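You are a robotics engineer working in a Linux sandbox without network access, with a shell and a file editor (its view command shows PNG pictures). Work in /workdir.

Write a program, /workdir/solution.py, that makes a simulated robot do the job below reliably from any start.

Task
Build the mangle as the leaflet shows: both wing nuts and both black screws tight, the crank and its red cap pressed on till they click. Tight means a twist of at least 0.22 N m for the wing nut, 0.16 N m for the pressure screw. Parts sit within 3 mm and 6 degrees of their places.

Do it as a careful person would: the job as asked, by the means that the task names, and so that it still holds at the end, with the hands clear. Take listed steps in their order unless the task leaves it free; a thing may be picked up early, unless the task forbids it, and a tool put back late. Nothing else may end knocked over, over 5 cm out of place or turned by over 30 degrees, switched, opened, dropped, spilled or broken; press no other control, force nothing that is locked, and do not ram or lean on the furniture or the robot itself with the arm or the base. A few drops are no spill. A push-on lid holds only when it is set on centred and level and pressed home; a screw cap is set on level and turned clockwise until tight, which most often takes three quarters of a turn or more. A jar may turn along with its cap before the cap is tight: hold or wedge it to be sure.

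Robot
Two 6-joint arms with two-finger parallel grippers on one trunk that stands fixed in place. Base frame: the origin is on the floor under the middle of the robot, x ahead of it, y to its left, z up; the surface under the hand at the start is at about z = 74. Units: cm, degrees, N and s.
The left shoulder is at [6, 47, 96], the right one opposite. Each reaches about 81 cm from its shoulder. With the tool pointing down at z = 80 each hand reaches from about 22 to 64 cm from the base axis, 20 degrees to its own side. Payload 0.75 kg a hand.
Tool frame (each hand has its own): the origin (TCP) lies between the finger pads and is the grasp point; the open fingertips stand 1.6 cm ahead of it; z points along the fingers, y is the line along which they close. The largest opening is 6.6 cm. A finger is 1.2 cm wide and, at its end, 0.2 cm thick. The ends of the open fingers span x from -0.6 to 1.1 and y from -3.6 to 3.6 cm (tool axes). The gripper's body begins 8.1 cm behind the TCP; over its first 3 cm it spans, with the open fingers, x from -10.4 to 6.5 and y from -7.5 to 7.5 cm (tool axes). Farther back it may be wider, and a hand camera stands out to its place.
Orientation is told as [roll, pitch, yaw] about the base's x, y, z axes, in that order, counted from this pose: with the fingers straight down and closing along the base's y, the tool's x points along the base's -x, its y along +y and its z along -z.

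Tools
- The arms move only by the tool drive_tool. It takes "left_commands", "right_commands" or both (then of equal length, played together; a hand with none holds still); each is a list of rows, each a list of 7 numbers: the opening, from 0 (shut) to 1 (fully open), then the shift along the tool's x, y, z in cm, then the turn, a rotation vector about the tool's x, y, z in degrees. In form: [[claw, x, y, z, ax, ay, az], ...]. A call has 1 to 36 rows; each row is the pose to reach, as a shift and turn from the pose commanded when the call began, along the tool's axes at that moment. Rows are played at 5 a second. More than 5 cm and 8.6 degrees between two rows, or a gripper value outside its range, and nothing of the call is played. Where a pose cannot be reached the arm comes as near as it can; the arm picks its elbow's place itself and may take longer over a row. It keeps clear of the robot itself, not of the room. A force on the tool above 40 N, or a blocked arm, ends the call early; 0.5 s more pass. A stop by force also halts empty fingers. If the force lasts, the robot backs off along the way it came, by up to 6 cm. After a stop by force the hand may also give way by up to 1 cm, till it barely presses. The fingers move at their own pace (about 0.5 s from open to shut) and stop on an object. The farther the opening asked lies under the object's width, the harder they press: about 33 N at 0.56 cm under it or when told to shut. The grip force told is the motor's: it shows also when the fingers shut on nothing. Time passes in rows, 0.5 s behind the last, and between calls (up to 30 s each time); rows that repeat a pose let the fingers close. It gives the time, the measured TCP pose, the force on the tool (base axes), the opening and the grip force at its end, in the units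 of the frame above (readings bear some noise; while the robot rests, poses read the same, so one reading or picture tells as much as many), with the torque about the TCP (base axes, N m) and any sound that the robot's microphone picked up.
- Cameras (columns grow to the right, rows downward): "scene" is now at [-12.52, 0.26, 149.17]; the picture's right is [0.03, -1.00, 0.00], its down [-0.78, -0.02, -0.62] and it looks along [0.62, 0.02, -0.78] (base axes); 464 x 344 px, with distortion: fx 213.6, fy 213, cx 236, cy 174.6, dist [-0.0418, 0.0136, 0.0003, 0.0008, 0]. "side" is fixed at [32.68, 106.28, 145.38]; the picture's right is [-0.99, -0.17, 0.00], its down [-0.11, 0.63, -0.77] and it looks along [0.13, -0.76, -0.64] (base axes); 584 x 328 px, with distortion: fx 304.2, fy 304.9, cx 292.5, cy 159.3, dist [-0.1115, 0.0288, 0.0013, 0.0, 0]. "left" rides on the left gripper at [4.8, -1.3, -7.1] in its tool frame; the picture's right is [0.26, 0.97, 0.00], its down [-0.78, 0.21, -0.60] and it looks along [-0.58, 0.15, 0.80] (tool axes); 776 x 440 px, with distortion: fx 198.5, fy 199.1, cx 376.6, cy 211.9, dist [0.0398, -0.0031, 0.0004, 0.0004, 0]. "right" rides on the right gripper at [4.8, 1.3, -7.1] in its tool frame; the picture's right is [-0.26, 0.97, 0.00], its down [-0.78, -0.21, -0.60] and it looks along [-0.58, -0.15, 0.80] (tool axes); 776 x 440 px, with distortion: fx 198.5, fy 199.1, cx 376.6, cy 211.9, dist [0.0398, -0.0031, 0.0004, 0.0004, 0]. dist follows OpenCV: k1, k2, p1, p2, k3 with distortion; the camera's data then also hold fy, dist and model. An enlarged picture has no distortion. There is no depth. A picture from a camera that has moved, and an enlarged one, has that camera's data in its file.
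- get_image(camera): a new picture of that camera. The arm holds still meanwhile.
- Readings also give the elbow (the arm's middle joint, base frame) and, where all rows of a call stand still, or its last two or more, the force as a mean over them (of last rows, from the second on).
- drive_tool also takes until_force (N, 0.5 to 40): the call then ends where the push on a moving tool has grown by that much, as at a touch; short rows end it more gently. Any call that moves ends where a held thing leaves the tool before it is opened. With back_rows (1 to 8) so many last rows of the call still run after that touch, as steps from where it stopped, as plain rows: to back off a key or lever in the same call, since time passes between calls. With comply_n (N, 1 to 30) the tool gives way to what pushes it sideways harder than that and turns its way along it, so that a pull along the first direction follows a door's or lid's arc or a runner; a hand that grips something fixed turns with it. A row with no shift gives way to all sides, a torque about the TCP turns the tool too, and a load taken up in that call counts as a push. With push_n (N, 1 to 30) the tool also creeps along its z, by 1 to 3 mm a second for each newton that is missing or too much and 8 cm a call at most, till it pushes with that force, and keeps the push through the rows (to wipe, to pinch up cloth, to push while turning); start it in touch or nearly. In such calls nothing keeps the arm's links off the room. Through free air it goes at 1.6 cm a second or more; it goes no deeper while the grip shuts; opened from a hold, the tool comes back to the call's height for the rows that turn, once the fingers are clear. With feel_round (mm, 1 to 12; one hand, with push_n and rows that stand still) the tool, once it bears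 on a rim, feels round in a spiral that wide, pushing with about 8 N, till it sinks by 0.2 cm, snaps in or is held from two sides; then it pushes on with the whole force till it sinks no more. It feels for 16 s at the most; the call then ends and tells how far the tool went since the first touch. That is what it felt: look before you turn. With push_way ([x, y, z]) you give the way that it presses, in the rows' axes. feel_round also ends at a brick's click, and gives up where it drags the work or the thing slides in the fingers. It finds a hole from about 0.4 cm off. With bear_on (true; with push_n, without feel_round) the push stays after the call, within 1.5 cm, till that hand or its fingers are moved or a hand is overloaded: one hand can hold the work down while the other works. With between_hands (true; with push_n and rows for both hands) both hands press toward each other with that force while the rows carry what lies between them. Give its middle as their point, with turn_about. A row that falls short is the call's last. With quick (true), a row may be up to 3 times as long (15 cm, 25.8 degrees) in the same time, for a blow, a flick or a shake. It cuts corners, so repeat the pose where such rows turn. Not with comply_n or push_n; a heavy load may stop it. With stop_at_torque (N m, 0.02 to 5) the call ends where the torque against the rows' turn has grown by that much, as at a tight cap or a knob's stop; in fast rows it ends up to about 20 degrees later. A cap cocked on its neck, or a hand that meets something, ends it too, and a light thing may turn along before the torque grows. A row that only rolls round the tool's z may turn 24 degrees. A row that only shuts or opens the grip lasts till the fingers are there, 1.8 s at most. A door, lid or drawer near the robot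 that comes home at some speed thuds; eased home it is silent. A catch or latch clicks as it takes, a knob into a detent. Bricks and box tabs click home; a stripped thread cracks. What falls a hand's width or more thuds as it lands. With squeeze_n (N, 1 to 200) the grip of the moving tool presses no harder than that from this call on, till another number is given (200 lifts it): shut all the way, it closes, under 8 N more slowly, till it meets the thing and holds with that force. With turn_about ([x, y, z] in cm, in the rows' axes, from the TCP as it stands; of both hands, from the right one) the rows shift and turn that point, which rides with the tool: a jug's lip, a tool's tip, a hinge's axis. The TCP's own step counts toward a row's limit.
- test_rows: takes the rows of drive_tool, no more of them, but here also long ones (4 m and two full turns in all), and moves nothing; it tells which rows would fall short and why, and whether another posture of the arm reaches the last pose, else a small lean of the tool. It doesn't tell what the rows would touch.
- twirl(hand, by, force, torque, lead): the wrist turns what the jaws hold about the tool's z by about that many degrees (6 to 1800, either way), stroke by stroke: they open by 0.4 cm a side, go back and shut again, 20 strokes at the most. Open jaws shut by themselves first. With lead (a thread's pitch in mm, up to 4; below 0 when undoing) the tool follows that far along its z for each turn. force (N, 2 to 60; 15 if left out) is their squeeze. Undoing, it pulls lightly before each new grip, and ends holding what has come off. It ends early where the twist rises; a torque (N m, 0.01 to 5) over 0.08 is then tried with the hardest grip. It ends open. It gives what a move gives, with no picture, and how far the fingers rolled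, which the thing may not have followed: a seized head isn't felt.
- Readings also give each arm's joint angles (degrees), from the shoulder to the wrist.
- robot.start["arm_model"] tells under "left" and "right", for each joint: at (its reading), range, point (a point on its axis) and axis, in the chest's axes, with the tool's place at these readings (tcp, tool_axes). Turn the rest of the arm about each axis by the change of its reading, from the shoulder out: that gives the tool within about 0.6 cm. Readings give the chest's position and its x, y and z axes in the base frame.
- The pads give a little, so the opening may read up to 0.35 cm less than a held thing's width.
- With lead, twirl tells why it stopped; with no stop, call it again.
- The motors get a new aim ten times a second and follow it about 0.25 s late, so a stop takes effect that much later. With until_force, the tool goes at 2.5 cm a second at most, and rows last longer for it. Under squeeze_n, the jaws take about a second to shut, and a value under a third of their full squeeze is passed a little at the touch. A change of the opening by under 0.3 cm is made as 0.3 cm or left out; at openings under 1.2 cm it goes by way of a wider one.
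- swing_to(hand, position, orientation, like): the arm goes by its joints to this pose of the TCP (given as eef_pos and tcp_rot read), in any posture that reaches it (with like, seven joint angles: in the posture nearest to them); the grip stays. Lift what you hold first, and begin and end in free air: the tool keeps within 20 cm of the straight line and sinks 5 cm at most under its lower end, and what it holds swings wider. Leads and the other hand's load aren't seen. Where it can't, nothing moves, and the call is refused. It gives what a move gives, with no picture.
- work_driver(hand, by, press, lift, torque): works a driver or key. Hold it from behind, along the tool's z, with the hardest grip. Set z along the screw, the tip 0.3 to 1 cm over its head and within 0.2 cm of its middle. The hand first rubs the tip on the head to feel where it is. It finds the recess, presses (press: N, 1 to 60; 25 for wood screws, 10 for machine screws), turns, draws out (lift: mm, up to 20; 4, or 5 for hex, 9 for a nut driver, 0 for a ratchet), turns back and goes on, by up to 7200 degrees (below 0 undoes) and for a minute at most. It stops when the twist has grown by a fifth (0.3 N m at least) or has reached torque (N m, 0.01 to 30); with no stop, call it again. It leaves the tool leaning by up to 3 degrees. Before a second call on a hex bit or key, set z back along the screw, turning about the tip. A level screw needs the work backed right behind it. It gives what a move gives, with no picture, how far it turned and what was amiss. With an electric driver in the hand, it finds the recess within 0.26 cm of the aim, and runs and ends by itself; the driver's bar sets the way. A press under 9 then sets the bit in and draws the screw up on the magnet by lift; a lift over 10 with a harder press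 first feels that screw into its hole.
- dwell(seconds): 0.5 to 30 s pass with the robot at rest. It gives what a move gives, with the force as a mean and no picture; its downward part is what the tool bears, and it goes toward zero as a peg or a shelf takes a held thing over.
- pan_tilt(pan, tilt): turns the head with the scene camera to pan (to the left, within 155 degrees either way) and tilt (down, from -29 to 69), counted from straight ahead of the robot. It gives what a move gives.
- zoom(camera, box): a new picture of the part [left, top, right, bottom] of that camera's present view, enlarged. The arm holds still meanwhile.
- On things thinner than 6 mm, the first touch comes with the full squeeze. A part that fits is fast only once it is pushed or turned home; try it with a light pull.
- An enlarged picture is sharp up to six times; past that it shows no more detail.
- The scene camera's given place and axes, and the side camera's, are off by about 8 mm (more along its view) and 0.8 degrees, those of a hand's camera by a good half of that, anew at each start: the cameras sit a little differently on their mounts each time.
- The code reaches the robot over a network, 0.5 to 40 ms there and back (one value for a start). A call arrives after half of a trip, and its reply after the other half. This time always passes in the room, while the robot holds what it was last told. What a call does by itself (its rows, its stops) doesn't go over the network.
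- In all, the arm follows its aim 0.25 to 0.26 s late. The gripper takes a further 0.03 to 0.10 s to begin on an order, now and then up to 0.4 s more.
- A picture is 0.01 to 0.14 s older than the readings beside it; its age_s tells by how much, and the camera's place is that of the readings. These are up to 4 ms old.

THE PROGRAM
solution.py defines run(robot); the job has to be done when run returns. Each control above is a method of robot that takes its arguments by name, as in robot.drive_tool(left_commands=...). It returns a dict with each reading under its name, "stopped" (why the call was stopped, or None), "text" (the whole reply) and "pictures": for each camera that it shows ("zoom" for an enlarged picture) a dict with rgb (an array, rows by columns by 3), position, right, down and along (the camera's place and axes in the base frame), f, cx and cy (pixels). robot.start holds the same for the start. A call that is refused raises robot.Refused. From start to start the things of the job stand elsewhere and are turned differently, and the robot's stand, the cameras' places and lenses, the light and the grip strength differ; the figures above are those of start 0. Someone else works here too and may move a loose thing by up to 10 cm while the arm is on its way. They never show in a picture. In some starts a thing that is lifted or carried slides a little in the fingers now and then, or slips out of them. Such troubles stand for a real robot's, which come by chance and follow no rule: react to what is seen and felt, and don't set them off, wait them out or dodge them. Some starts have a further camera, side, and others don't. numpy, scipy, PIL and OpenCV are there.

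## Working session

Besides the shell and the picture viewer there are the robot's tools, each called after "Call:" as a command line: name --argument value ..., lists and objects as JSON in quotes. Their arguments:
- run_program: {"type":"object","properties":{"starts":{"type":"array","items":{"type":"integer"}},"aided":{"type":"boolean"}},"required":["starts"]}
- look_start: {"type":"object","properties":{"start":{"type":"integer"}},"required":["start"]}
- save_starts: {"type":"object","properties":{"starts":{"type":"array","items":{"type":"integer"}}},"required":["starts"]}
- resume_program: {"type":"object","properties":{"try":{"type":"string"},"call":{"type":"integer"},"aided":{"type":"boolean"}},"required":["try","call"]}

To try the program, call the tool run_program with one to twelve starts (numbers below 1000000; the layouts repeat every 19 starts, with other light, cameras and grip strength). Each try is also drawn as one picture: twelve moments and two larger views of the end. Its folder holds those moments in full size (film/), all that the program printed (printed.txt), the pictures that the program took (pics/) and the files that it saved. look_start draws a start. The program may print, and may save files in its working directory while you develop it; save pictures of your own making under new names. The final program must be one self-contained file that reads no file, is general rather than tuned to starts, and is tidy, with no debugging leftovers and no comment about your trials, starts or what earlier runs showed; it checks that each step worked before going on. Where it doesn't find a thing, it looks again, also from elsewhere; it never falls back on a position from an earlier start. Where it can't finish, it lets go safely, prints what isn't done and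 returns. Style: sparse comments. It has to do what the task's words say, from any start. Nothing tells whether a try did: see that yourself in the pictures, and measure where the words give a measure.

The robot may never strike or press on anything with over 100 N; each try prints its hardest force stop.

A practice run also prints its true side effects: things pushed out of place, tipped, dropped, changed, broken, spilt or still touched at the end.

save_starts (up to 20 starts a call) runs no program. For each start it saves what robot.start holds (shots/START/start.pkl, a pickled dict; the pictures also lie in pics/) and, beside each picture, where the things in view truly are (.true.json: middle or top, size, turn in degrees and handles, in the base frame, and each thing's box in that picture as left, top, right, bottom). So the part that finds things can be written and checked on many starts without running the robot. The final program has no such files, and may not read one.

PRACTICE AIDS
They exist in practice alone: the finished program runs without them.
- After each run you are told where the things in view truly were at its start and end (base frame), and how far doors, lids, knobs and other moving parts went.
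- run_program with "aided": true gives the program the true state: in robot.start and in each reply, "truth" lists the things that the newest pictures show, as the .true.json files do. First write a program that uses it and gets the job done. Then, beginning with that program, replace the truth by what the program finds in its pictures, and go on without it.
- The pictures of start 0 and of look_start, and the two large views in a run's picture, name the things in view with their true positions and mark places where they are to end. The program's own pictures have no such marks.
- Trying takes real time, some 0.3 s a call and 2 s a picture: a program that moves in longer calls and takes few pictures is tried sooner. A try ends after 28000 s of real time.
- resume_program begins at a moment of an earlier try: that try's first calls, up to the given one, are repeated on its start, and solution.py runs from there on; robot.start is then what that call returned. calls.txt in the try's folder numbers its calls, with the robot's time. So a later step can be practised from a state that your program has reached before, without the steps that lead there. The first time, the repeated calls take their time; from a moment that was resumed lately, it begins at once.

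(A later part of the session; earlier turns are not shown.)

```bash
cd /workdir/dev; cat arm.py; cat harness.py drive.py show.py truth.py
```

```text
from world import *

# ---------------------------------------------------------------- an arm

OPEN = 6.6


def upright(x, y, z, yaw=0.0, lean=0.0):
    """A tool pose with the fingers down, leaning back over the camera's side."""
    return pose((x, y, z), rot((0, 0, yaw)) @ rot((0, -lean, 0)) @ DOWN)


def raised(T, height):
    return shift(0, 0, height) @ T


class Arm:
    """Moves one arm to true poses: it allows for the errors of its joints and for their sag and friction."""
    sigmas = np.array([0.4, 0.4, 0.5, 1.5, 2.0, 1.7, 0.8, 0.8, 0.8, 0.3, 0.3, 0.3])

    def __init__(self, robot, side, world):
        self.robot, self.side, self.world = robot, side, world
        self.chain = Chain(robot.start, side)
        self.errors, self.doubt = np.zeros(12), np.diag(self.sigmas ** 2)
        self.fix = np.eye(4)
        self.bias, self.drift, self.stiction = np.zeros(6), np.zeros(6), np.ones(6)
        self.read(robot.start)
        self.command, self.adrift = self.chain.forward(self.q), True
        self.claw = 1.0
        self.lens = View(robot.start['pictures'][side])
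        self.told_mount = inv(read_pose(robot.start, side)) @ self.lens.told
        self.mount, self.tint = self.told_mount, None

    def read(self, reply):
        self.reply = reply
        self.q = np.array(reply[self.side + '_joint angles'])[[0, 1, 3, 4, 5, 6]]
        exact = self.chain.inverse(read_pose(reply, self.side), self.q)
        if exact is not None and np.abs(exact - self.q).max() < 8:
            self.q = exact
        self.opening = reply[self.side + '_opening']
        self.force = np.array(reply[self.side + '_ft_force'])
        self.moment = np.array(reply[self.side + '_moment'])
        return reply

    # kinematics

    def footing(self):
        return pose(self.chain.base) @ twist(self.errors[6:]) @ pose(-self.chain.base)

    def forward(self, q):
        return self.footing() @ self.chain.forward(q + self.errors[:6])

    def rates(self, q):
        q = q + self.errors[:6]
        T = self.chain.forward(q)
        return np.c_[carry(pose(R=T[:3, :3].T)) @ self.chain.jacobian(q), carry(inv(T) @ pose(self.chain.base))]

    @property
    def T(self):
        return self.fix @ self.forward(self.q)

    def solve(self, T, near=None, slack=0.6, fixed=False):
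        T = inv(self.fix @ self.footing() if fixed else self.footing()) @ T
        q = self.chain.inverse(T, None if near is None else near + self.errors[:6], slack)
        return None if q is None else q - self.errors[:6]

    def spare(self, T):
        """How much farther the wrist could reach."""
        return self.chain.upper + self.chain.fore - np.linalg.norm(apply(T, (0, 0, -self.chain.hand)) - self.chain.base)

    # clearance

    def load(self):
        return [(t.kind, inv(self.T) @ t.T) for t in self.world.things if t.carried_by(self)]

    def room(self, T, cloud, opening, load=()):
        """The clearance of the gripper's body, of the fingers and of the load at a tool pose."""
        near = cloud[((cloud - apply(T, (0, 0, -4))) ** 2).sum(1) < 24 ** 2]
        local = apply(inv(T), np.vstack([near, T[:3, 3] + 40]))
        body = min(BODY.distance(local).min(), apply(T, BODY.vertices)[:, 2].min() - TABLE)
        beside = np.c_[local[:, 0], np.abs(local[:, 1]) - opening / 2, local[:, 2]]
        beside = beside[(np.abs(beside - (0, 1, -3.5)) < (7, 6, 9.5)).all(1)]
        tips = FINGERS[0].distance(beside).min() if len(beside) else 4.0
        ends = np.vstack([FINGERS[0].solids[0] + (0, opening / 2, 0), FINGERS[1].solids[0] - (0, opening / 2, 0)])
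        tips = min(tips, apply(T, ends)[:, 2].min() - TABLE + 0.4)
        held = 9.0
        for kind, seat in load:
            p = apply(inv(seat), local)
            held = min(held, np.maximum(kind.low - p, p - kind.high).max(1).min(),
                       apply(T @ seat, kind.cloud)[:, 2].min() - TABLE)
        return np.array([body, tips, held])

    def between(self, a, b, step=4.0, swing=7.0):
        n = max(1, math.ceil(np.abs(b - a).max() / swing))
        while True:
            qs = [a + (b - a) * i / n for i in range(n + 1)]
            poses = [self.chain.forward(q) for q in qs]
            worst = max(max(d / step, w / swing) for d, w in map(gap, poses, poses[1:]))
            if worst <= 1:
                return qs[1:]
            n = math.ceil(n * worst)

    def hoisted(self, q, height, draw=0.0):
        """Joint angles with the wrist raised to a height and drawn in as far as that needs."""
        T = self.chain.forward(q)
        w = apply(T, (0, 0, -self.chain.hand)) - self.chain.base
        z = max(w[2], height - self.chain.base[2])
        r = math.hypot(*w[:2])
        scale = max(min(r - draw, math.sqrt(max(59.5 ** 2 - z * z, 400))), min(r, 20)) / r
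        return self.chain.inverse(pose(w * (scale, scale, 0) + (0, 0, z) - w) @ T, q)

    def route(self, goal, opening):
        cloud, load = self.world.cloud(arm=self), self.load()

        def room(q):
            return self.room(self.forward(q), cloud, opening, load)

        ends = [(self.forward(q)[:3, 3], room(q)) for q in (self.q, goal)]

        def free(q):
            p = self.forward(q)[:3, 3]
            need = np.min([np.minimum(r - 0.2 + 0.15 * np.linalg.norm(p - at), 2.0) for at, r in ends], axis=0)
            return (room(q) >= need).all()

        def check(stops):
            if any(q is None for q in stops):
                return None
            path = [q for a, b in zip([self.q] + stops, stops + [goal]) if np.abs(a - b).max() > 0.05
                    for q in self.between(a, b)] or [goal]
            halves = [(a + b) / 2 for a, b in zip([self.q] + path, path)]
            return path if all(free(q) for q in path[:-1] + halves) else None

        tries = [[]] + [[self.hoisted(self.q, z, draw), self.hoisted(goal, z, draw)]
                        for draw in (0, 6) for z in range(102, 140, 4)]
        rng = np.random.default_rng(0)
        for _ in range(60):
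            tries.append([self.hoisted(q + rng.normal(0, [6, 0, 0, 0, 8, 10]), rng.uniform(104, 135), rng.uniform(0, 18))
                          for q in (self.q, goal)])
        for stops in tries:
            path = check(stops)
            if path:
                return path
        raise Trouble(f'no free way for the {self.side} arm')

    # motion

    def band(self, q):
        """The middle and the half width of the range in which a joint may rest off its command."""
        points, axes, T = self.chain.frames(q)
        weight = 2.5 * (points[2] - points[1]) + 1.5 * (points[3] - points[2]) + 10 * T[:3, 2]
        g = np.cross(weight, -EZ) @ axes[1] / 30
        hand = np.cross(T[:3, 2], -EZ) @ axes.T
        middle = np.array([0, 0.08 + 0.3 * g, 0.7, 0.4 * hand[3], 0.4 * hand[4], -0.05])
        half = np.array([0.22, 0.33 + 0.125 * abs(g), 0.63, 0.2, 0.25, 0.42])
        return middle + self.bias + self.drift, half * self.stiction

    def send(self, poses, claws=None, **options):
        """Plays commanded poses; after a stop, the command is taken to be where the arm has got to."""
        claws = [self.claw] * len(poses) if claws is None else claws
        rows, last = [], self.command
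        for T, claw in zip(poses, claws):
            d, w = gap(last, T)
            rolls = d < 1e-3 and angle(last[:3, 2], T[:3, 2]) < 0.01
            n = max(1, math.ceil(max(d / 4.9, w / (23.5 if rolls else 8.5))))
            rows += [(claw, blend(last, T, (i + 1) / n)) for i in range(n)]
            last = T
        for i in range(0, len(rows), 36):
            part, back = rows[i:i + 36], inv(self.command)
            steps = [[float(v) for v in (claw, *untwist(back @ T))] for claw, T in part]
            reply = self.read(self.robot.drive_tool(**{self.side + '_commands': steps}, **options))
            self.claw = part[-1][0]
            if reply['stopped']:
                line = [blend(a, b, s) for a, b in zip([self.command] + [T for _, T in part], [T for _, T in part])
                        for s in np.linspace(0, 1, 9)]
                here = self.chain.forward(self.q - self.band(self.q)[0])
                self.command, self.adrift = min(line, key=lambda T: np.dot(gap(T, here), (1, 0.1))), True
                if 'now the measured one' in reply['stopped']:
                    self.command = read_pose(reply, self.side)
                if 'left the tool' in reply['stopped']:
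                    raise Lost
                return reply
            self.command = part[-1][1]
        return reply

    def follow(self, path, learn=True, **options):
        """Takes the joints along a path, each led by as much as it lags."""
        aim = self.chain.inverse(self.command, self.q)
        lag = self.q - aim if aim is not None else self.band(self.q)[0]
        length = gap(self.chain.forward(self.q), self.chain.forward(path[-1]))[0] + 0.1 * np.abs(path[-1] - self.q).max()
        self.drift *= math.exp(-length / 4)
        poses, way, last = [], np.zeros(6), self.q
        for q in path:
            middle, half = self.band(q)
            moves = np.abs(q - last) > 0.04
            way = np.where(moves, np.sign(q - last), way)
            lag = np.where(way != 0, middle - way * half, np.clip(lag, middle - 1.3 * half, middle + 1.3 * half))
            last = np.where(moves, q, last)
            poses.append(self.chain.forward(q - lag))
        reply = self.send(poses, **options)
        if learn and not reply['stopped']:
            miss = np.clip(np.where(way != 0, self.q - path[-1], 0), -0.8, 0.8)
            self.drift += 0.8 * miss
            if length > 3:
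                self.bias += 0.1 * miss
                self.stiction = np.clip(self.stiction - 0.06 * way * miss / half * self.stiction, 0.4, 2.0)
        return reply

    def resync(self):
        """Tells the robot the command afresh."""
        q = self.chain.inverse(self.command, self.q)
        if q is not None:
            self.swing(q)

    def swing(self, q):
        T = self.chain.forward(q)
        angles = Rotation.from_matrix(T[:3, :3] @ DOWN).as_euler('xyz', degrees=True)
        try:
            self.read(self.robot.swing_to(hand=self.side, position=T[:3, 3].tolist(), orientation=angles.tolist(),
                                          like=np.insert(q, 2, 0).tolist()))
            self.command, self.adrift = T, False
        except self.robot.Refused:
            pass

    def travel(self, T, opening=None, slack=0.6):
        """Goes to a pose by a free way."""
        goal = self.solve(T, slack=slack)
        if goal is None:
            raise Trouble(f'out of the {self.side} arm\'s reach')
        path = self.route(goal, max(self.opening, opening or 0))
        self.fix = np.eye(4)
        if opening is not None:
            self.claw = opening / OPEN
        before = path[-2] if len(path) > 1 else self.q
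        reply = self.follow(path[:-1] + [0.3 * before + 0.7 * goal, goal])
        if reply['stopped']:
            raise Trouble(f'the {self.side} arm was stopped: {reply["stopped"]}')
        if self.adrift:
            self.resync()

    def line(self, T, step=2.0, learn=True, **options):
        """Goes straight to a pose."""
        start = self.T
        d, w = gap(start, T)
        n = max(1, math.ceil(max(d / step, w / 6)))
        return self.trace([blend(start, T, (i + 1) / n) for i in range(n)], learn, **options)

    def trace(self, poses, learn=True, **options):
        path = [self.q]
        for T in poses:
            path.append(self.solve(T, path[-1], 0.15, True))
            if path[-1] is None:
                raise Trouble(f'out of the {self.side} arm\'s reach')
        return self.follow(path[1:], learn, **options)

    def relax(self):
        """Brings the command to where the arm is, so that it presses on nothing."""
        self.send([self.chain.forward(self.q - self.band(self.q)[0])])

    def miss(self, T, points):
        return np.linalg.norm(apply(T, points) - apply(self.T, points), axis=-1).max()

    def settle(self, T, tolerance=0.07, points=((0, 0, TIP),), tries=5):
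        """Creeps to a pose until the given points of the tool are within a tolerance."""
        self.misses = []  #DBG
        for _ in range(tries):
            self.misses.append(round(float(self.miss(T, points)), 2))  #DBG
            if self.miss(T, points) < tolerance and gap(self.T, T)[1] < 1.0:
                return True
            self.line(T)
        self.misses.append(round(float(self.miss(T, points)), 2))  #DBG
        return self.miss(T, points) < tolerance

    def grip(self, opening, squeeze=None):
        self.claw = min(opening / OPEN, 1.0)
        return self.send([self.command], **({} if squeeze is None else {'squeeze_n': squeeze}))

    # the hand's camera

    def look(self, point=None, half=0.0):
        """A picture from the hand, enlarged round a point if that gains anything."""
        window = None
        if point is not None:
            p = apply(inv(self.T @ self.mount), point)
            ball = p + half * np.array([unit(np.cross(p, (math.cos(a), math.sin(a), 0))) for a in np.arange(8) * np.pi / 4])
            uv, size = self.lens.project(ball), np.array([self.lens.w, self.lens.h])
            zoom = min(5.0, *size / np.ptp(uv, axis=0))
            if zoom > 1.3 and p[2] > 1:
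                low = np.clip((uv.min(0) + uv.max(0) - size / zoom) / 2, 0, size - size / zoom)
                window = [int(v) for v in (*low, *(low + size / zoom))]
        if window is None:
            picture = self.robot.get_image(camera=self.side)['pictures'][self.side]
        else:
            picture = self.robot.zoom(camera=self.side, box=window)['pictures']['zoom']
        view = View(picture, self.tint)
        q = self.chain.inverse(view.told @ inv(self.told_mount), self.q)
        self.creep = None if q is None else q - self.q  #DBG
        if q is not None and 0.03 < np.abs(q - self.q).max() < 3:
            self.q = q
        return Sight(view, self, self.q, self.mount, fingers(inv(self.mount), self.opening))
# development harness: counts calls, saves states for resume_program, saves debug pictures
import pickle,sys,json,os,traceback
from pfit import draw
from geo import *
np.set_printoptions(precision=2,suppress=True,linewidth=200)
class Proxy:
    def __init__(s,r,n=0): s._r=r; s.n=n; s.start=r.start; s.Refused=r.Refused; s.t=r.start['time']
    def __getattr__(s,k):
        if k.startswith('_'): raise AttributeError(k)
        f=getattr(s._r,k)
        def call(**kw):
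            s.n+=1; r=f(**kw); s.t=r.get('time',s.t)
            if r.get('stopped') or 'sound' in r: LOG.write(f"   [{s.n}] {k} stopped={r.get('stopped')} sound={r.get('sound')}\n"); LOG.flush()
            return r
        return call
    def __getstate__(s): return {'n':s.n}
    def __setstate__(s,d): s.__dict__.update(d)
LOG=None; K=[0]
def log(self,text,sight=None,things=(),fit=None):
    tag=''
    if sight is not None:
        K[0]+=1; tag=f' <{K[0]}>'; back=inv(sight.camera); items=[]
        for t in things:
            X=fit.T if fit is not None and t is things[0] else back@t.T
            items.append((t.shape,X,self.world.screens(sight,[t])))
        cv2.imwrite(f'dbg/{K[0]}.jpg',draw(sight.view,items,False)[:,:,::-1],[1,92])
        cv2.imwrite(f'dbg/{K[0]}r.png',sight.view.rgb[:,:,::-1])
    LOG.write(f'[{self.robot.n} {self.robot.t:.0f}s] {text}{tag}\n'); LOG.flush()
class P(pickle.Pickler):
    def persistent_id(s,o):
        from shapes import KINDS
        for k,v in KINDS.items():
            if o is v: return ('kind',k)
            if o is v.shape: return ('shape',k)
class U(pickle.Unpickler):
    def persistent_load(s,p):
        from shapes import KINDS
        return KINDS[p[1]] if p[0]=='kind' else KINDS[p[1]].shape
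def save(job,name):
    for a in (job.left,job.right):
        a.reply={k:v for k,v in a.reply.items() if k!='pictures'}
        for k in ('smooth','chroma','light','rgb'): a.lens.__dict__.pop(k,None)
    P(open(f'state_{name}.pkl','wb')).dump(job); log(job,f'=== saved {name} at call {job.robot.n}')
def load(f): return U(open(f,'rb')).load()
def begin(robot,cls,state=None):
    global LOG
    LOG=open('log.txt','w'); os.makedirs('dbg',exist_ok=True); cls.log=log; cls.save=save
    if state:
        job=load(state); job.robot.__init__(robot,job.robot.n)
        for a in (job.left,job.right): a.read(robot.start)
        return job
    return cls(Proxy(robot))

def guard(f):
    def run(robot):
        t0=time.time()
        try: f(robot)
        except Exception:
            tb=traceback.format_exc(); LOG.write(tb); LOG.flush(); print(tb[-120:])
        print('real',round(time.time()-t0))
    return run
# usage: drive.py [RUN STATE] -> writes a development solution.py; prints the call to resume at
import sys,re,glob
STEPS='survey prepare put_pan walk_frame put_brass put_rollers put_red put_springs put_buttons put_bar put_nuts put_screws put_boards put_crank put_cap'.split()
state=None; steps=STEPS
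a=sys.argv[1:]
until=[x[1:] for x in a if x[0]==':']; a=[x for x in a if x[0]!=':']
if a:
    d=glob.glob(f'/workdir/runs/{a[0]}*')[0]; state=f'{d}/state_{a[1]}.pkl'; steps=STEPS[STEPS.index(a[1])+1:]
    print(d.split('/')[-1],re.search(f'saved {a[1]} at call (\\d+)',open(d+'/log.txt').read())[1])
if until: steps=steps[:steps.index(until[0])+1]
open('/workdir/solution.py','w').write(f'''import sys; sys.path.insert(0,'/workdir/dev')
from job import *
import harness
@harness.guard
def run(robot):
    J=harness.begin(robot,Job,{state!r})
    for step in {steps!r}:
        if hasattr(J,step): getattr(J,step)(); J.save(step)
''')
import sys,glob,cv2
from sheet import sheet
d=glob.glob(f'/workdir/runs/{sys.argv[1]}*')[0]; cols=int(sys.argv[2]); w=int(sys.argv[3])
def f(k): return f'{d}/dbg/{k}.png' if k.endswith('r') else f'{d}/dbg/{k}.jpg' if k[0].isdigit() else glob.glob(f'{d}/film/*{k[1:]}*')[0]
sheet([cv2.imread(f(k))[:,:,::-1] for k in sys.argv[4:]],cols,w,tags=sys.argv[4:])
import json,glob
def truth(n):
    d={}
    for f in sorted(glob.glob(f'/workdir/shots/{n}/pics/*.true.json')):
        for t in json.load(open(f))['things']:
            d[(t['name'],tuple(t['centre']))]=t
    return list(d.values())
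if __name__=='__main__':
    import sys; sys.path.insert(0,'/workdir/dev')
    from geo import *
    for n in range(19):
        T=truth(n); f=[t for t in T if t['name']=='mangle frame'][0]
        F=flat(*f['centre'][:2],74,f['yaw'])
        s=f"{n:2d} F({f['centre'][0]:.0f},{f['centre'][1]:.0f},{f['yaw']:.0f}) "
        for k in (-1,1):
            p=apply(F,(10.5*k,0,0))[:2]
            s+=f"| {'LR'[k>0]}wall dL={np.linalg.norm(p-(6,47)):.0f} dR={np.linalg.norm(p-(6,-47)):.0f} "
        for t in T:
            if t['name'] in('drip pan','top bar') or 'screw' in t['name'] or 'crank' in t['name'] or 'cap' in t['name'] or 'nut' in t['name']:
                p=np.array(t['centre'][:2]); s+=f" {t['name'].split()[-1]}({p[0]:.0f},{p[1]:.0f}):{np.linalg.norm(p-(6,47)):.0f}/{np.linalg.norm(p-(6,-47)):.0f}"
        print(s)
```

```bash
cd /workdir/dev; cat hands.py
```

```text
from arm import *

# ---------------------------------------------------------------- finding, taking and setting down

ROUND = [(0, 0, yaw) for yaw in range(0, 360, 20)]
ACROSS_X, ACROSS_Y = [(0, 0, 90), (0, 0, -90)], [(0, 0, 0), (0, 0, 180)]

# width, squeeze, height of the fingertips, and the places and bearings of the grasps
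HOLDS = {
    'pan': (0.3, 40, 0.6, [(0, y, yaw) for yaw in (0, 180) for y in (-4.85, 4.85)]),
    'brass bearing': (2.36, 20, 0.9, ACROSS_X),
    'red bearing': (2.36, 20, 1.1, ACROSS_X),
    'drive roller': (4.0, 40, -1.0, ACROSS_Y),
    'blue roller': (4.0, 40, -1.0, ACROSS_Y),
    'spring': (1.94, 15, 1.3, ROUND),
    'button': (2.2, 20, 0.55, ROUND),
    'top bar': (2.6, 40, 0.3, ACROSS_Y),
    'wing nut': (1.62, 25, 0.3, ACROSS_Y),
    'screw': (2.85, 25, KNOB_Z - 0.1, [(0, 0, yaw) for yaw in range(0, 360, 60)]),
    'block': (4.0, 40, 1.4, ACROSS_Y),
    'board': (5.8, 40, 0.25, [(0, 1.1, 0), (0, 1.1, 180)]),
    'crank': (2.32, 40, 0.35, [(0, 0, 180)]),
    'cap': (2.1, 30, 0.4, ROUND),
}
PAN_RIM = [(x, k * 4.85, yaw) for x in (-4, 0, 4) for k in (1, -1) for yaw in (0, 180)] \
    + [(k * 8.35, 0, yaw) for k in (1, -1) for yaw in (90, -90)]


LEANS = (0, 12, 24, 35, 45, -12, -24)
IN_SLOTS = ('brass bearing', 'red bearing', 'spring', 'button')


def grasp(x, y, tip, yaw, lean=0.0, pad=PAD_X):
    """The tool's pose, in a thing's frame, with the fingertips at a height."""
    return upright(x, y, tip + 0.6, yaw, lean) @ shift(-pad, 0, 0.6 - TIP)


def grasps(name, lean=None):
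    """The grasps for fitting a thing or, with a lean, those for shifting it."""
    _, _, tip, places = HOLDS[name]
    if lean is not None:
        places = PAN_RIM if name == 'pan' else places
        return [grasp(x, y, tip + 0.004 * abs(lean), yaw, lean) for x, y, yaw in places]
    if name in IN_SLOTS:
        return [G for lean in (0, 12, 24) for G in grasps(name, lean)]
    lean = 15 if name == 'pan' or 'roller' in name else 0
    found = [grasp(x, y, tip, yaw, lean, 0.0 if name in ('wing nut', 'screw') else PAD_X) for x, y, yaw in places]
    return [turn(roll, 0, 0) @ G for roll in (0, 12, -12, 24, -24) for G in found] if 'roller' in name else found


def backed(T, distance):
    return T @ shift(0, 0, -distance)


class Hands:
    def __init__(self, robot):
        self.robot, self.world = robot, World()
        self.left, self.right = (Arm(robot, side, self.world) for side in ('left', 'right'))
        self.busy, self.scene_tint = None, None

    def use(self, arm):
        """Gives one arm the room above the table."""
        if self.busy not in (None, arm):
            self.stand_aside(self.busy)
        self.busy = arm

    def stand_aside(self, arm, far=False):
        k = 1 if arm is self.left else -1
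        arm.travel(upright(15, k * 78, 108, k * 70) if far else upright(35, k * 43, 104))
        self.busy = None

    def overview(self):
        """The whole table as the scene camera sees it, with both arms out of its way."""
        for arm in sorted((self.left, self.right), key=lambda a: a is not self.busy):
            self.stand_aside(arm, far=True)
        self.robot.pan_tilt(pan=14, tilt=52)
        whole = View(self.robot.get_image(camera='scene')['pictures']['scene'])
        tiles = []
        for near, far in ((21, 50), (45, 78)):
            for y in range(-38, 90, 30):
                uv = whole.project(apply(inv(whole.told), box(near, far, y - 18, y + 18, TABLE, TABLE + 2)))
                window = np.r_[np.maximum(uv.min(0), 0), np.minimum(uv.max(0), (whole.w, whole.h))]
                if (window[2:] - window[:2]).min() > 25:
                    tiles.append(View(self.robot.zoom(camera='scene', box=[int(v) for v in window])['pictures']['zoom']))
        if self.scene_tint is None:
            self.scene_tint = table_tint(whole, whole.told)
        view = View(stitch(whole, tiles), self.scene_tint)
        return Sight(view, self.world.head, whole.told, inv(whole.told) @ view.told)

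    def survey(self):
        world, whole = self.world, self.overview()
        world.outline_table(whole)
        world.take_stock(whole, LARGE)
        if not world.all('frame'):
            raise Trouble('the frame is not to be seen')
        world.calibrate()
        world.outline_leaflet(whole)
        world.take_stock(whole, SMALL)
        world.calibrate()
        self.log('survey', whole, world.things)  #DBG
        middle = apply(world.frame.T, (0, 0, 6))
        small = np.mean([t.T[:3, 3] for t in world.things if t.kind.size < 6] or [middle], axis=0)
        for arm, aims in ((self.right, (0.6 * middle + 0.4 * small, small, 0.3 * middle + 0.7 * small)),
                          (self.left, (middle + (0, 12, 0), middle, middle))):
            best = 0.0
            for aim, roll, lean in zip(aims, (0, 70, -70), (35, 15, 45)):
                self.face(arm, aim, 30, lean, roll)
                sight = arm.look()
                fit = find_mount(sight.view, inv(arm.told_mount), arm.opening)
                if fit.score > best:
                    best, arm.mount = fit.score, inv(fit.T)
                if arm.tint is None:
                    arm.tint = table_tint(sight.view, sight.camera)
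                sight.view.balance(arm.tint)
                sight.lens, sight.screens = arm.mount, fingers(inv(arm.mount), arm.opening)
                self.register(sight, world.things)
                world.take_stock(sight, middle=aim, half=22)
                self.log(f'calibrate {arm.side} mount {fit.score:.2f} {np.round(arm.errors, 1)}', sight, world.things)  #DBG
        world.outline_table(whole)
        world.outline_leaflet(whole)

    def face(self, arm, point, distance, lean=30, roll=0, swing=0, opening=OPEN):
        """Points the hand's camera at a place, from as near to the asked side as the arm can."""
        self.use(arm)
        bearing = math.degrees(math.atan2(*(point - arm.chain.base)[1::-1])) + swing
        cloud = self.world.cloud(arm=arm)
        for more, farther in ((m, f) for f in (0, 6, 12, 20) for m in (0, 10, 20, 30)):
            T = upright(*point, bearing, min(lean + more, 60)) @ turn(0, 0, roll) @ shift(-2.5, 0, 7 - distance - farther)
            if arm.solve(T, slack=2) is not None and arm.room(T, cloud, opening, arm.load()).min() > 3:
                return arm.travel(T, opening)
        raise Trouble('no place to look from')

    def register(self, sight, things):
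        """Fits the things on the table that are well in view, the largest first, and learns from them."""
        for thing in sorted((t for t in things if t.mark and t.name != 'rack'), key=lambda t: -len(t.kind.cloud)):
            X = inv(sight.camera) @ thing.T
            if X[2, 3] < 3 or sight.view.f[0] * thing.kind.size / np.linalg.norm(X[:3, 3]) < 11:
                continue
            prior = self.world.leeway(sight, X, 0.25, 1.5)
            radius = 3 * math.sqrt(np.linalg.inv(prior).diagonal()[:3].max())
            if radius > 0.5 * thing.kind.size + 0.6:
                continue
            fit = self.world.track(sight, thing, prior, radius)
            if fit.score > 0.33 and fit.count > 60:
                self.world.note(sight, thing, fit)
                if radius > 1.5:
                    self.world.calibrate()
        self.world.calibrate()

    def sight_of(self, arm, thing, margin):
        return arm.look(apply(thing.T, thing.shape.middle), 0.5 * np.linalg.norm(thing.kind.high - thing.kind.low) + margin)

    def spot(self, arm, thing, reach=1.6, turned=None):
        """Finds a thing on the table exactly, from where the hand is. False if it is not near its place."""
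        kind = thing.kind
        sight = self.sight_of(arm, thing, reach + 1)
        step = 12 if kind.size < 6 else 4
        count = round((turned or step) / step)
        yaws = yaw_of(thing.T) + step * np.arange(-count, count + 1)
        own = [t for t in self.world.things if t is thing or t.within(thing) and thing.name != 'frame']
        score, fit = self.world.find(sight, kind, apply(thing.T, thing.shape.middle), reach, own, yaws)
        self.log(f'spot {thing.name} {score:.2f}', sight, [thing], fit)  #DBG
        if score < 0.42:
            return False
        self.adopt(sight, thing, fit)
        return True

    def locate(self, arm, guesses=()):
        """Finds the frame exactly from where the hand is, at its known place or near one of some guesses."""
        world, frame, sight = self.world, self.world.frame, arm.look()
        tries = []
        for mark in [frame.mark] + [Mark(F) for F in guesses]:
            frame.mark = mark
            X = inv(sight.camera) @ frame.T
            prior = world.leeway(sight, X, 0.5, 2.0) if guesses else 2 * world.leeway(sight, X, 0.12, 0.4)
            tries.append((world.track(sight, frame, prior, 0.8 if guesses else 0.4), mark))
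        fit, frame.mark = max(tries, key=lambda t: t[0].score)
        before = arm.T  #DBG
        if fit.score < 0.3:
            self.log(f'locate failed {fit.score:.2f}', sight, [frame], fit)  #DBG
            raise Lost(frame)
        self.adopt(sight, frame, fit)
        self.log(f'locate {fit.score:.2f} n {fit.count} fix {untwist(inv(before) @ arm.T)}', sight, [frame], fit)  #DBG
        return sight

    def adopt(self, sight, thing, fit):
        """Takes a fit as a thing's place on the table, and as the arm's true pose hereabouts."""
        seen = sight.camera @ fit.T
        if not thing.kind.period:
            spin = turn(0, 0, yaw_of(thing.T) - yaw_of(seen))
            fit.T, seen = fit.T @ spin, seen @ spin
        d, w = gap(thing.T, levelled(seen, thing.T[2, 3]))
        if thing.mark is None or d > 0.35 or w * thing.kind.size > 15 or not self.world.sighted(thing.mark):
            thing.lay(levelled(seen, TABLE + thing.kind.rest))
        self.world.note(sight, thing, fit)
        self.world.calibrate(1)
        if isinstance(sight.rig, Arm):
            sight.rig.fix = thing.T @ inv(sight.camera @ fit.T)

    def rate(self, arm, T, cloud, opening, load=(), hover=6.0, slack=1.0):
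        """How good a pose is to go down to: None if it is out of reach or too close to other things."""
        if arm.spare(T) < slack:
            return None
        qs = [arm.solve(P, slack=slack) for P in (T, backed(T, hover))]
        if any(q is None or abs(q[4]) < 12 for q in qs):
            return None
        room = np.min([arm.room(backed(T, d), cloud, opening, load) for d in (0, hover / 2, hover)], axis=0)
        if room[0] < 0.5 or room[1] < 0.2:
            return None
        return (min(room[0], 2.5) + 2 * min(room[1], 1.0) + 0.5 * min(arm.spare(T), 4) - angle(T[:3, 2], -EZ) / 15
                - (abs(qs[0][5]) / 110) ** 2)

    def options(self, arm, thing, candidates, place=None, first=False):
        """The grasps that can be made on a thing, the best first, each with the opening to come with."""
        width = HOLDS[thing.name][0]
        cloud = self.world.cloud(self.world.parts_of(thing) if thing.name != 'block' else [thing])
        found = []
        for G in candidates:
            for extra in (1.8, 0.9):
                opening = min(width + extra, OPEN)
                value = self.rate(arm, (thing.T if place is None else place) @ G, cloud, opening)
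                if value is not None:
                    found.append((value + extra, G, opening))
            if found and first:
                break
        return sorted(found, key=lambda f: -f[0])

    def take(self, arm, thing, G, opening):
        """Grips a thing and lifts it a little. False if it has to be planned anew."""
        self.use(arm)
        width, squeeze = HOLDS[thing.name][:2]
        planned = thing.T @ G
        heights = [h for h in ((10, 8, 6) if thing.kind.size > 5 else (6,)) if arm.solve(backed(planned, h)) is not None]
        arm.travel(backed(planned, heights[0]), max(opening, 4.6))
        if not self.spot(arm, thing):
            raise Lost
        T = thing.T @ G
        if gap(T, planned)[0] > 1.5 or self.rate(arm, T, self.world.cloud([thing]), opening, slack=0.4) is None:
            return False
        arm.claw = opening / OPEN
        clear = min(thing.kind.high[2] - apply(G, (0, 0, TIP))[2], 2.0) + 0.5
        arm.line(backed(T, clear))
        arm.settle(backed(T, clear), 0.15, tries=2)
        arm.line(backed(T, 0.3), 0.6)
        arm.settle(T, 0.08, tries=3)
        before = inv(arm.T) @ thing.T
        arm.grip(0, squeeze)
        self.log(f'take {thing.name} {arm.side} miss {np.round(untwist(inv(T) @ arm.T), 2)} opening {arm.opening} settle {arm.misses}')  #DBG
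        if not width - 0.45 < arm.opening < width + 0.45 or arm.opening < 0.08:
            arm.grip(opening)
            arm.line(backed(T, 6))
            return False
        seat = inv(G)
        seat[[0, 2], 3] += (apply(before, G[:3, 3]))[[0, 2]]
        thing.attach(arm, seat)
        arm.line(self.above(arm, arm.T, 4.0))
        return True

    def above(self, arm, T, height):
        """A pose straight above another, or drawn in toward the shoulder where the reach ends."""
        inward = unit((arm.chain.base - T[:3, 3]) * (1, 1, 0))
        poses = (pose(inward * d + height * EZ) @ T for d in np.arange(0, 6, 0.5))
        return next((P for P in poses if arm.solve(P, slack=0.4, fixed=True) is not None), T)

    def free_map(self, points):
        """A function that gives the distance of places on the table from some points and from the edge."""
        low, size = np.array([10, -70]), np.array([320, 720])
        taken = np.ones(size, bool)
        cells = np.round((points[:, :2] - low) * 4).astype(int)
        taken[tuple(cells[((cells >= 0) & (cells < size)).all(1)].T)] = False
        grid = np.moveaxis(np.mgrid[:size[0], :size[1]], 0, 2).reshape(-1, 2) / 4 + low
        free = np.minimum(ndimage.distance_transform_edt(taken) / 4, self.world.inland(grid).reshape(size) + 0.7)
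        return lambda p: free[tuple(np.moveaxis(np.clip(np.round((p[..., :2] - low) * 4).astype(int), 0, size - 1), -1, 0))]

    def free_places(self, thing, avoid=None, leftward=0.0):
        """Poses on the table where a thing would lie clear of all others, and how handy they are for the left arm."""
        kind, cloud = thing.kind, self.world.cloud(self.world.parts_of(thing))
        free = self.free_map(cloud if avoid is None else np.vstack([cloud, avoid]))
        tall = cloud[cloud[:, 2] > TABLE + 8]
        grid = np.mgrid[22:64:1.5, -36:96:1.5].reshape(2, -1).T
        spare = 60.0 - np.linalg.norm(grid - self.left.chain.base[:2], axis=1)
        apart = cKDTree(tall[:, :2]).query(grid)[0]
        merit = (0.6 * np.minimum(spare - 0.3 * kind.size, 3.5) + 0.4 * np.minimum(apart, 11) + leftward * np.minimum(grid[:, 1], 70)
                 - 0.02 * np.linalg.norm(grid - thing.T[:2, 3], axis=1) - 0.2 * np.maximum(spare - 32, 0))
        poses, merits = [], []
        for yaw in range(0, 360, 30 if kind.size < 6 else 15):
            outline = apply(turn(0, 0, yaw), kind.cloud)[:, :2]
            outline = outline[np.unique(np.round(outline / 0.8), axis=0, return_index=True)[1]]
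            room = free(grid[:, None] + outline).min(1)
            poses.append(np.tile(flat(0, 0, TABLE + kind.rest, yaw), ((room > 1.8).sum(), 1, 1)))
            poses[-1][:, :2, 3] = grid[room > 1.8]
            merits.append((merit + 0.7 * np.minimum(room, 4))[room > 1.8])
        return np.vstack(poses), np.concatenate(merits)

    def plan_shift(self, thing, places, merits, usable=None):
        """Chooses an arm, a grasp and a place for a thing: a usable one, or else one from which the left arm can go on."""
        cloud = self.world.cloud(self.world.parts_of(thing))
        every = [(value, arm, G, opening) for arm in (self.left, self.right) for lean in LEANS
                 for value, G, opening in self.options(arm, thing, grasps(thing.name, lean))[:5]]
        values = np.full((len(every) + 1, len(places)), -np.inf)
        for row, (value, arm, G, _) in zip(values, every):
            wrists = (places @ G @ (0, 0, -arm.chain.hand, 1))[:, :3]
            spare = arm.chain.upper + arm.chain.fore - np.linalg.norm(wrists - arm.chain.base, axis=1)
            aim = np.einsum('ij,ij->i', (places @ G)[:, :2, 0], places[:, :2, 3] - arm.chain.base[:2]) / (81 - spare)
            row[spare > 1.3] = (0.6 * value + merits + 0.4 * np.minimum(spare, 4) - 0.5 * aim)[spare > 1.3]
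        tests = [lambda place: True] if usable is None else [usable, lambda place: self.can_shift(thing, [self.left], place)]
        for test in tests:
            left = values.copy()
            for _ in range(200):
                i, j = np.unravel_index(left.argmax(), left.shape)
                if np.isinf(left[i, j]):
                    break
                _, arm, G, opening = every[i]
                alike = np.abs(places[:, :2, 3] - places[j, :2, 3]).max(1) < 2
                if thing.kind.period:
                    alike &= np.abs(places[:, :2, 0] @ places[j, :2, 0]) > 0.99
                if not test(places[j]):
                    left[:, alike] = -np.inf
                elif self.rate(arm, places[j] @ G, cloud, opening, hover=4.0) is not None:
                    return arm, G, opening, places[j]
                left[i, alike & (places[:, :2, 0] @ places[j, :2, 0] > 0.99)] = -np.inf
        raise Trouble(f'no way to move the {thing.name}')

    def can_shift(self, thing, arms=None, place=None):
        return any(self.options(arm, thing, grasps(thing.name, lean), place, True)
                   for lean in LEANS for arm in arms or (self.left, self.right))

    def set_down(self, arm, thing, place, opening):
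        """Sets a held thing on the table."""
        arm.travel(self.above(arm, place @ inv(thing.seat), 3.5))
        self.holds(arm, thing)
        T = place @ inv(thing.seat)
        arm.line(raised(T, 0.7))
        arm.line(raised(T, -0.1), 0.3)
        arm.settle(raised(T, -0.1), 0.2, tries=1)
        seen = thing.T
        arm.grip(opening)
        thing.lay(levelled(seen, TABLE + thing.kind.rest))
        arm.line(backed(arm.T, 4.0))
        return True

    def holds(self, arm, thing, sight=None):
        """Checks that a thing is still in the hand, and finds how it sits there."""
        width = HOLDS[thing.name][0]
        if arm.opening < max(width - 0.6, 0.08):
            raise Lost
        sight = sight or self.sight_of(arm, thing, 1.0)
        A = carry(inv(thing.seat))
        prior = np.linalg.inv(A @ np.diag([0.2, 0.04, 0.15, 1.0, 3.0, 1.0]) ** 2 @ A.T)
        fit = self.world.track(sight, thing, prior, 0.35)
        self.log(f'holds {thing.name} {fit.score:.2f} {np.round(untwist(sight.lens @ fit.T @ inv(thing.seat)), 2)}', sight, [thing], fit)  #DBG
        if fit.score > 0.25:
            thing.seat = sight.lens @ fit.T

    def persist(self, thing, action, what):
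        """Repeats an action till it works, and looks for the thing whenever it is lost."""
        for _ in range(6):
            try:
                if action():
                    return
            except Lost as lost:
                self.recover(lost.args[0] if lost.args else thing)
        raise Trouble(f'could not {what} the {thing.name}')

    def shift_thing(self, thing, places, usable=None):
        """Moves a thing to another place on the table."""
        def action():
            arm, G, opening, place = self.plan_shift(thing, *places(), usable)
            self.log(f'shift {thing.name} by {arm.side} to {np.round(place[:2, 3])} {yaw_of(place):.0f} lean {angle(G[:3, 2], -EZ):.0f}')  #DBG
            return self.take(arm, thing, G, opening) and self.set_down(arm, thing, place, opening)
        self.persist(thing, action, 'move')

    def bring(self, thing, wanted):
        """Shifts a thing till the left arm can take it with one of the wanted grasps; gives those it can."""
        for _ in range(4):
            found = self.options(self.left, thing, wanted)
            if found:
                return found
            self.shift_thing(thing, lambda: self.free_places(thing),
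                             lambda place: self.options(self.left, thing, wanted, place, True))
        raise Trouble(f'the {thing.name} could not be brought within reach')

    def recover(self, thing):
        raise Trouble(f'lost the {thing.name}')
```

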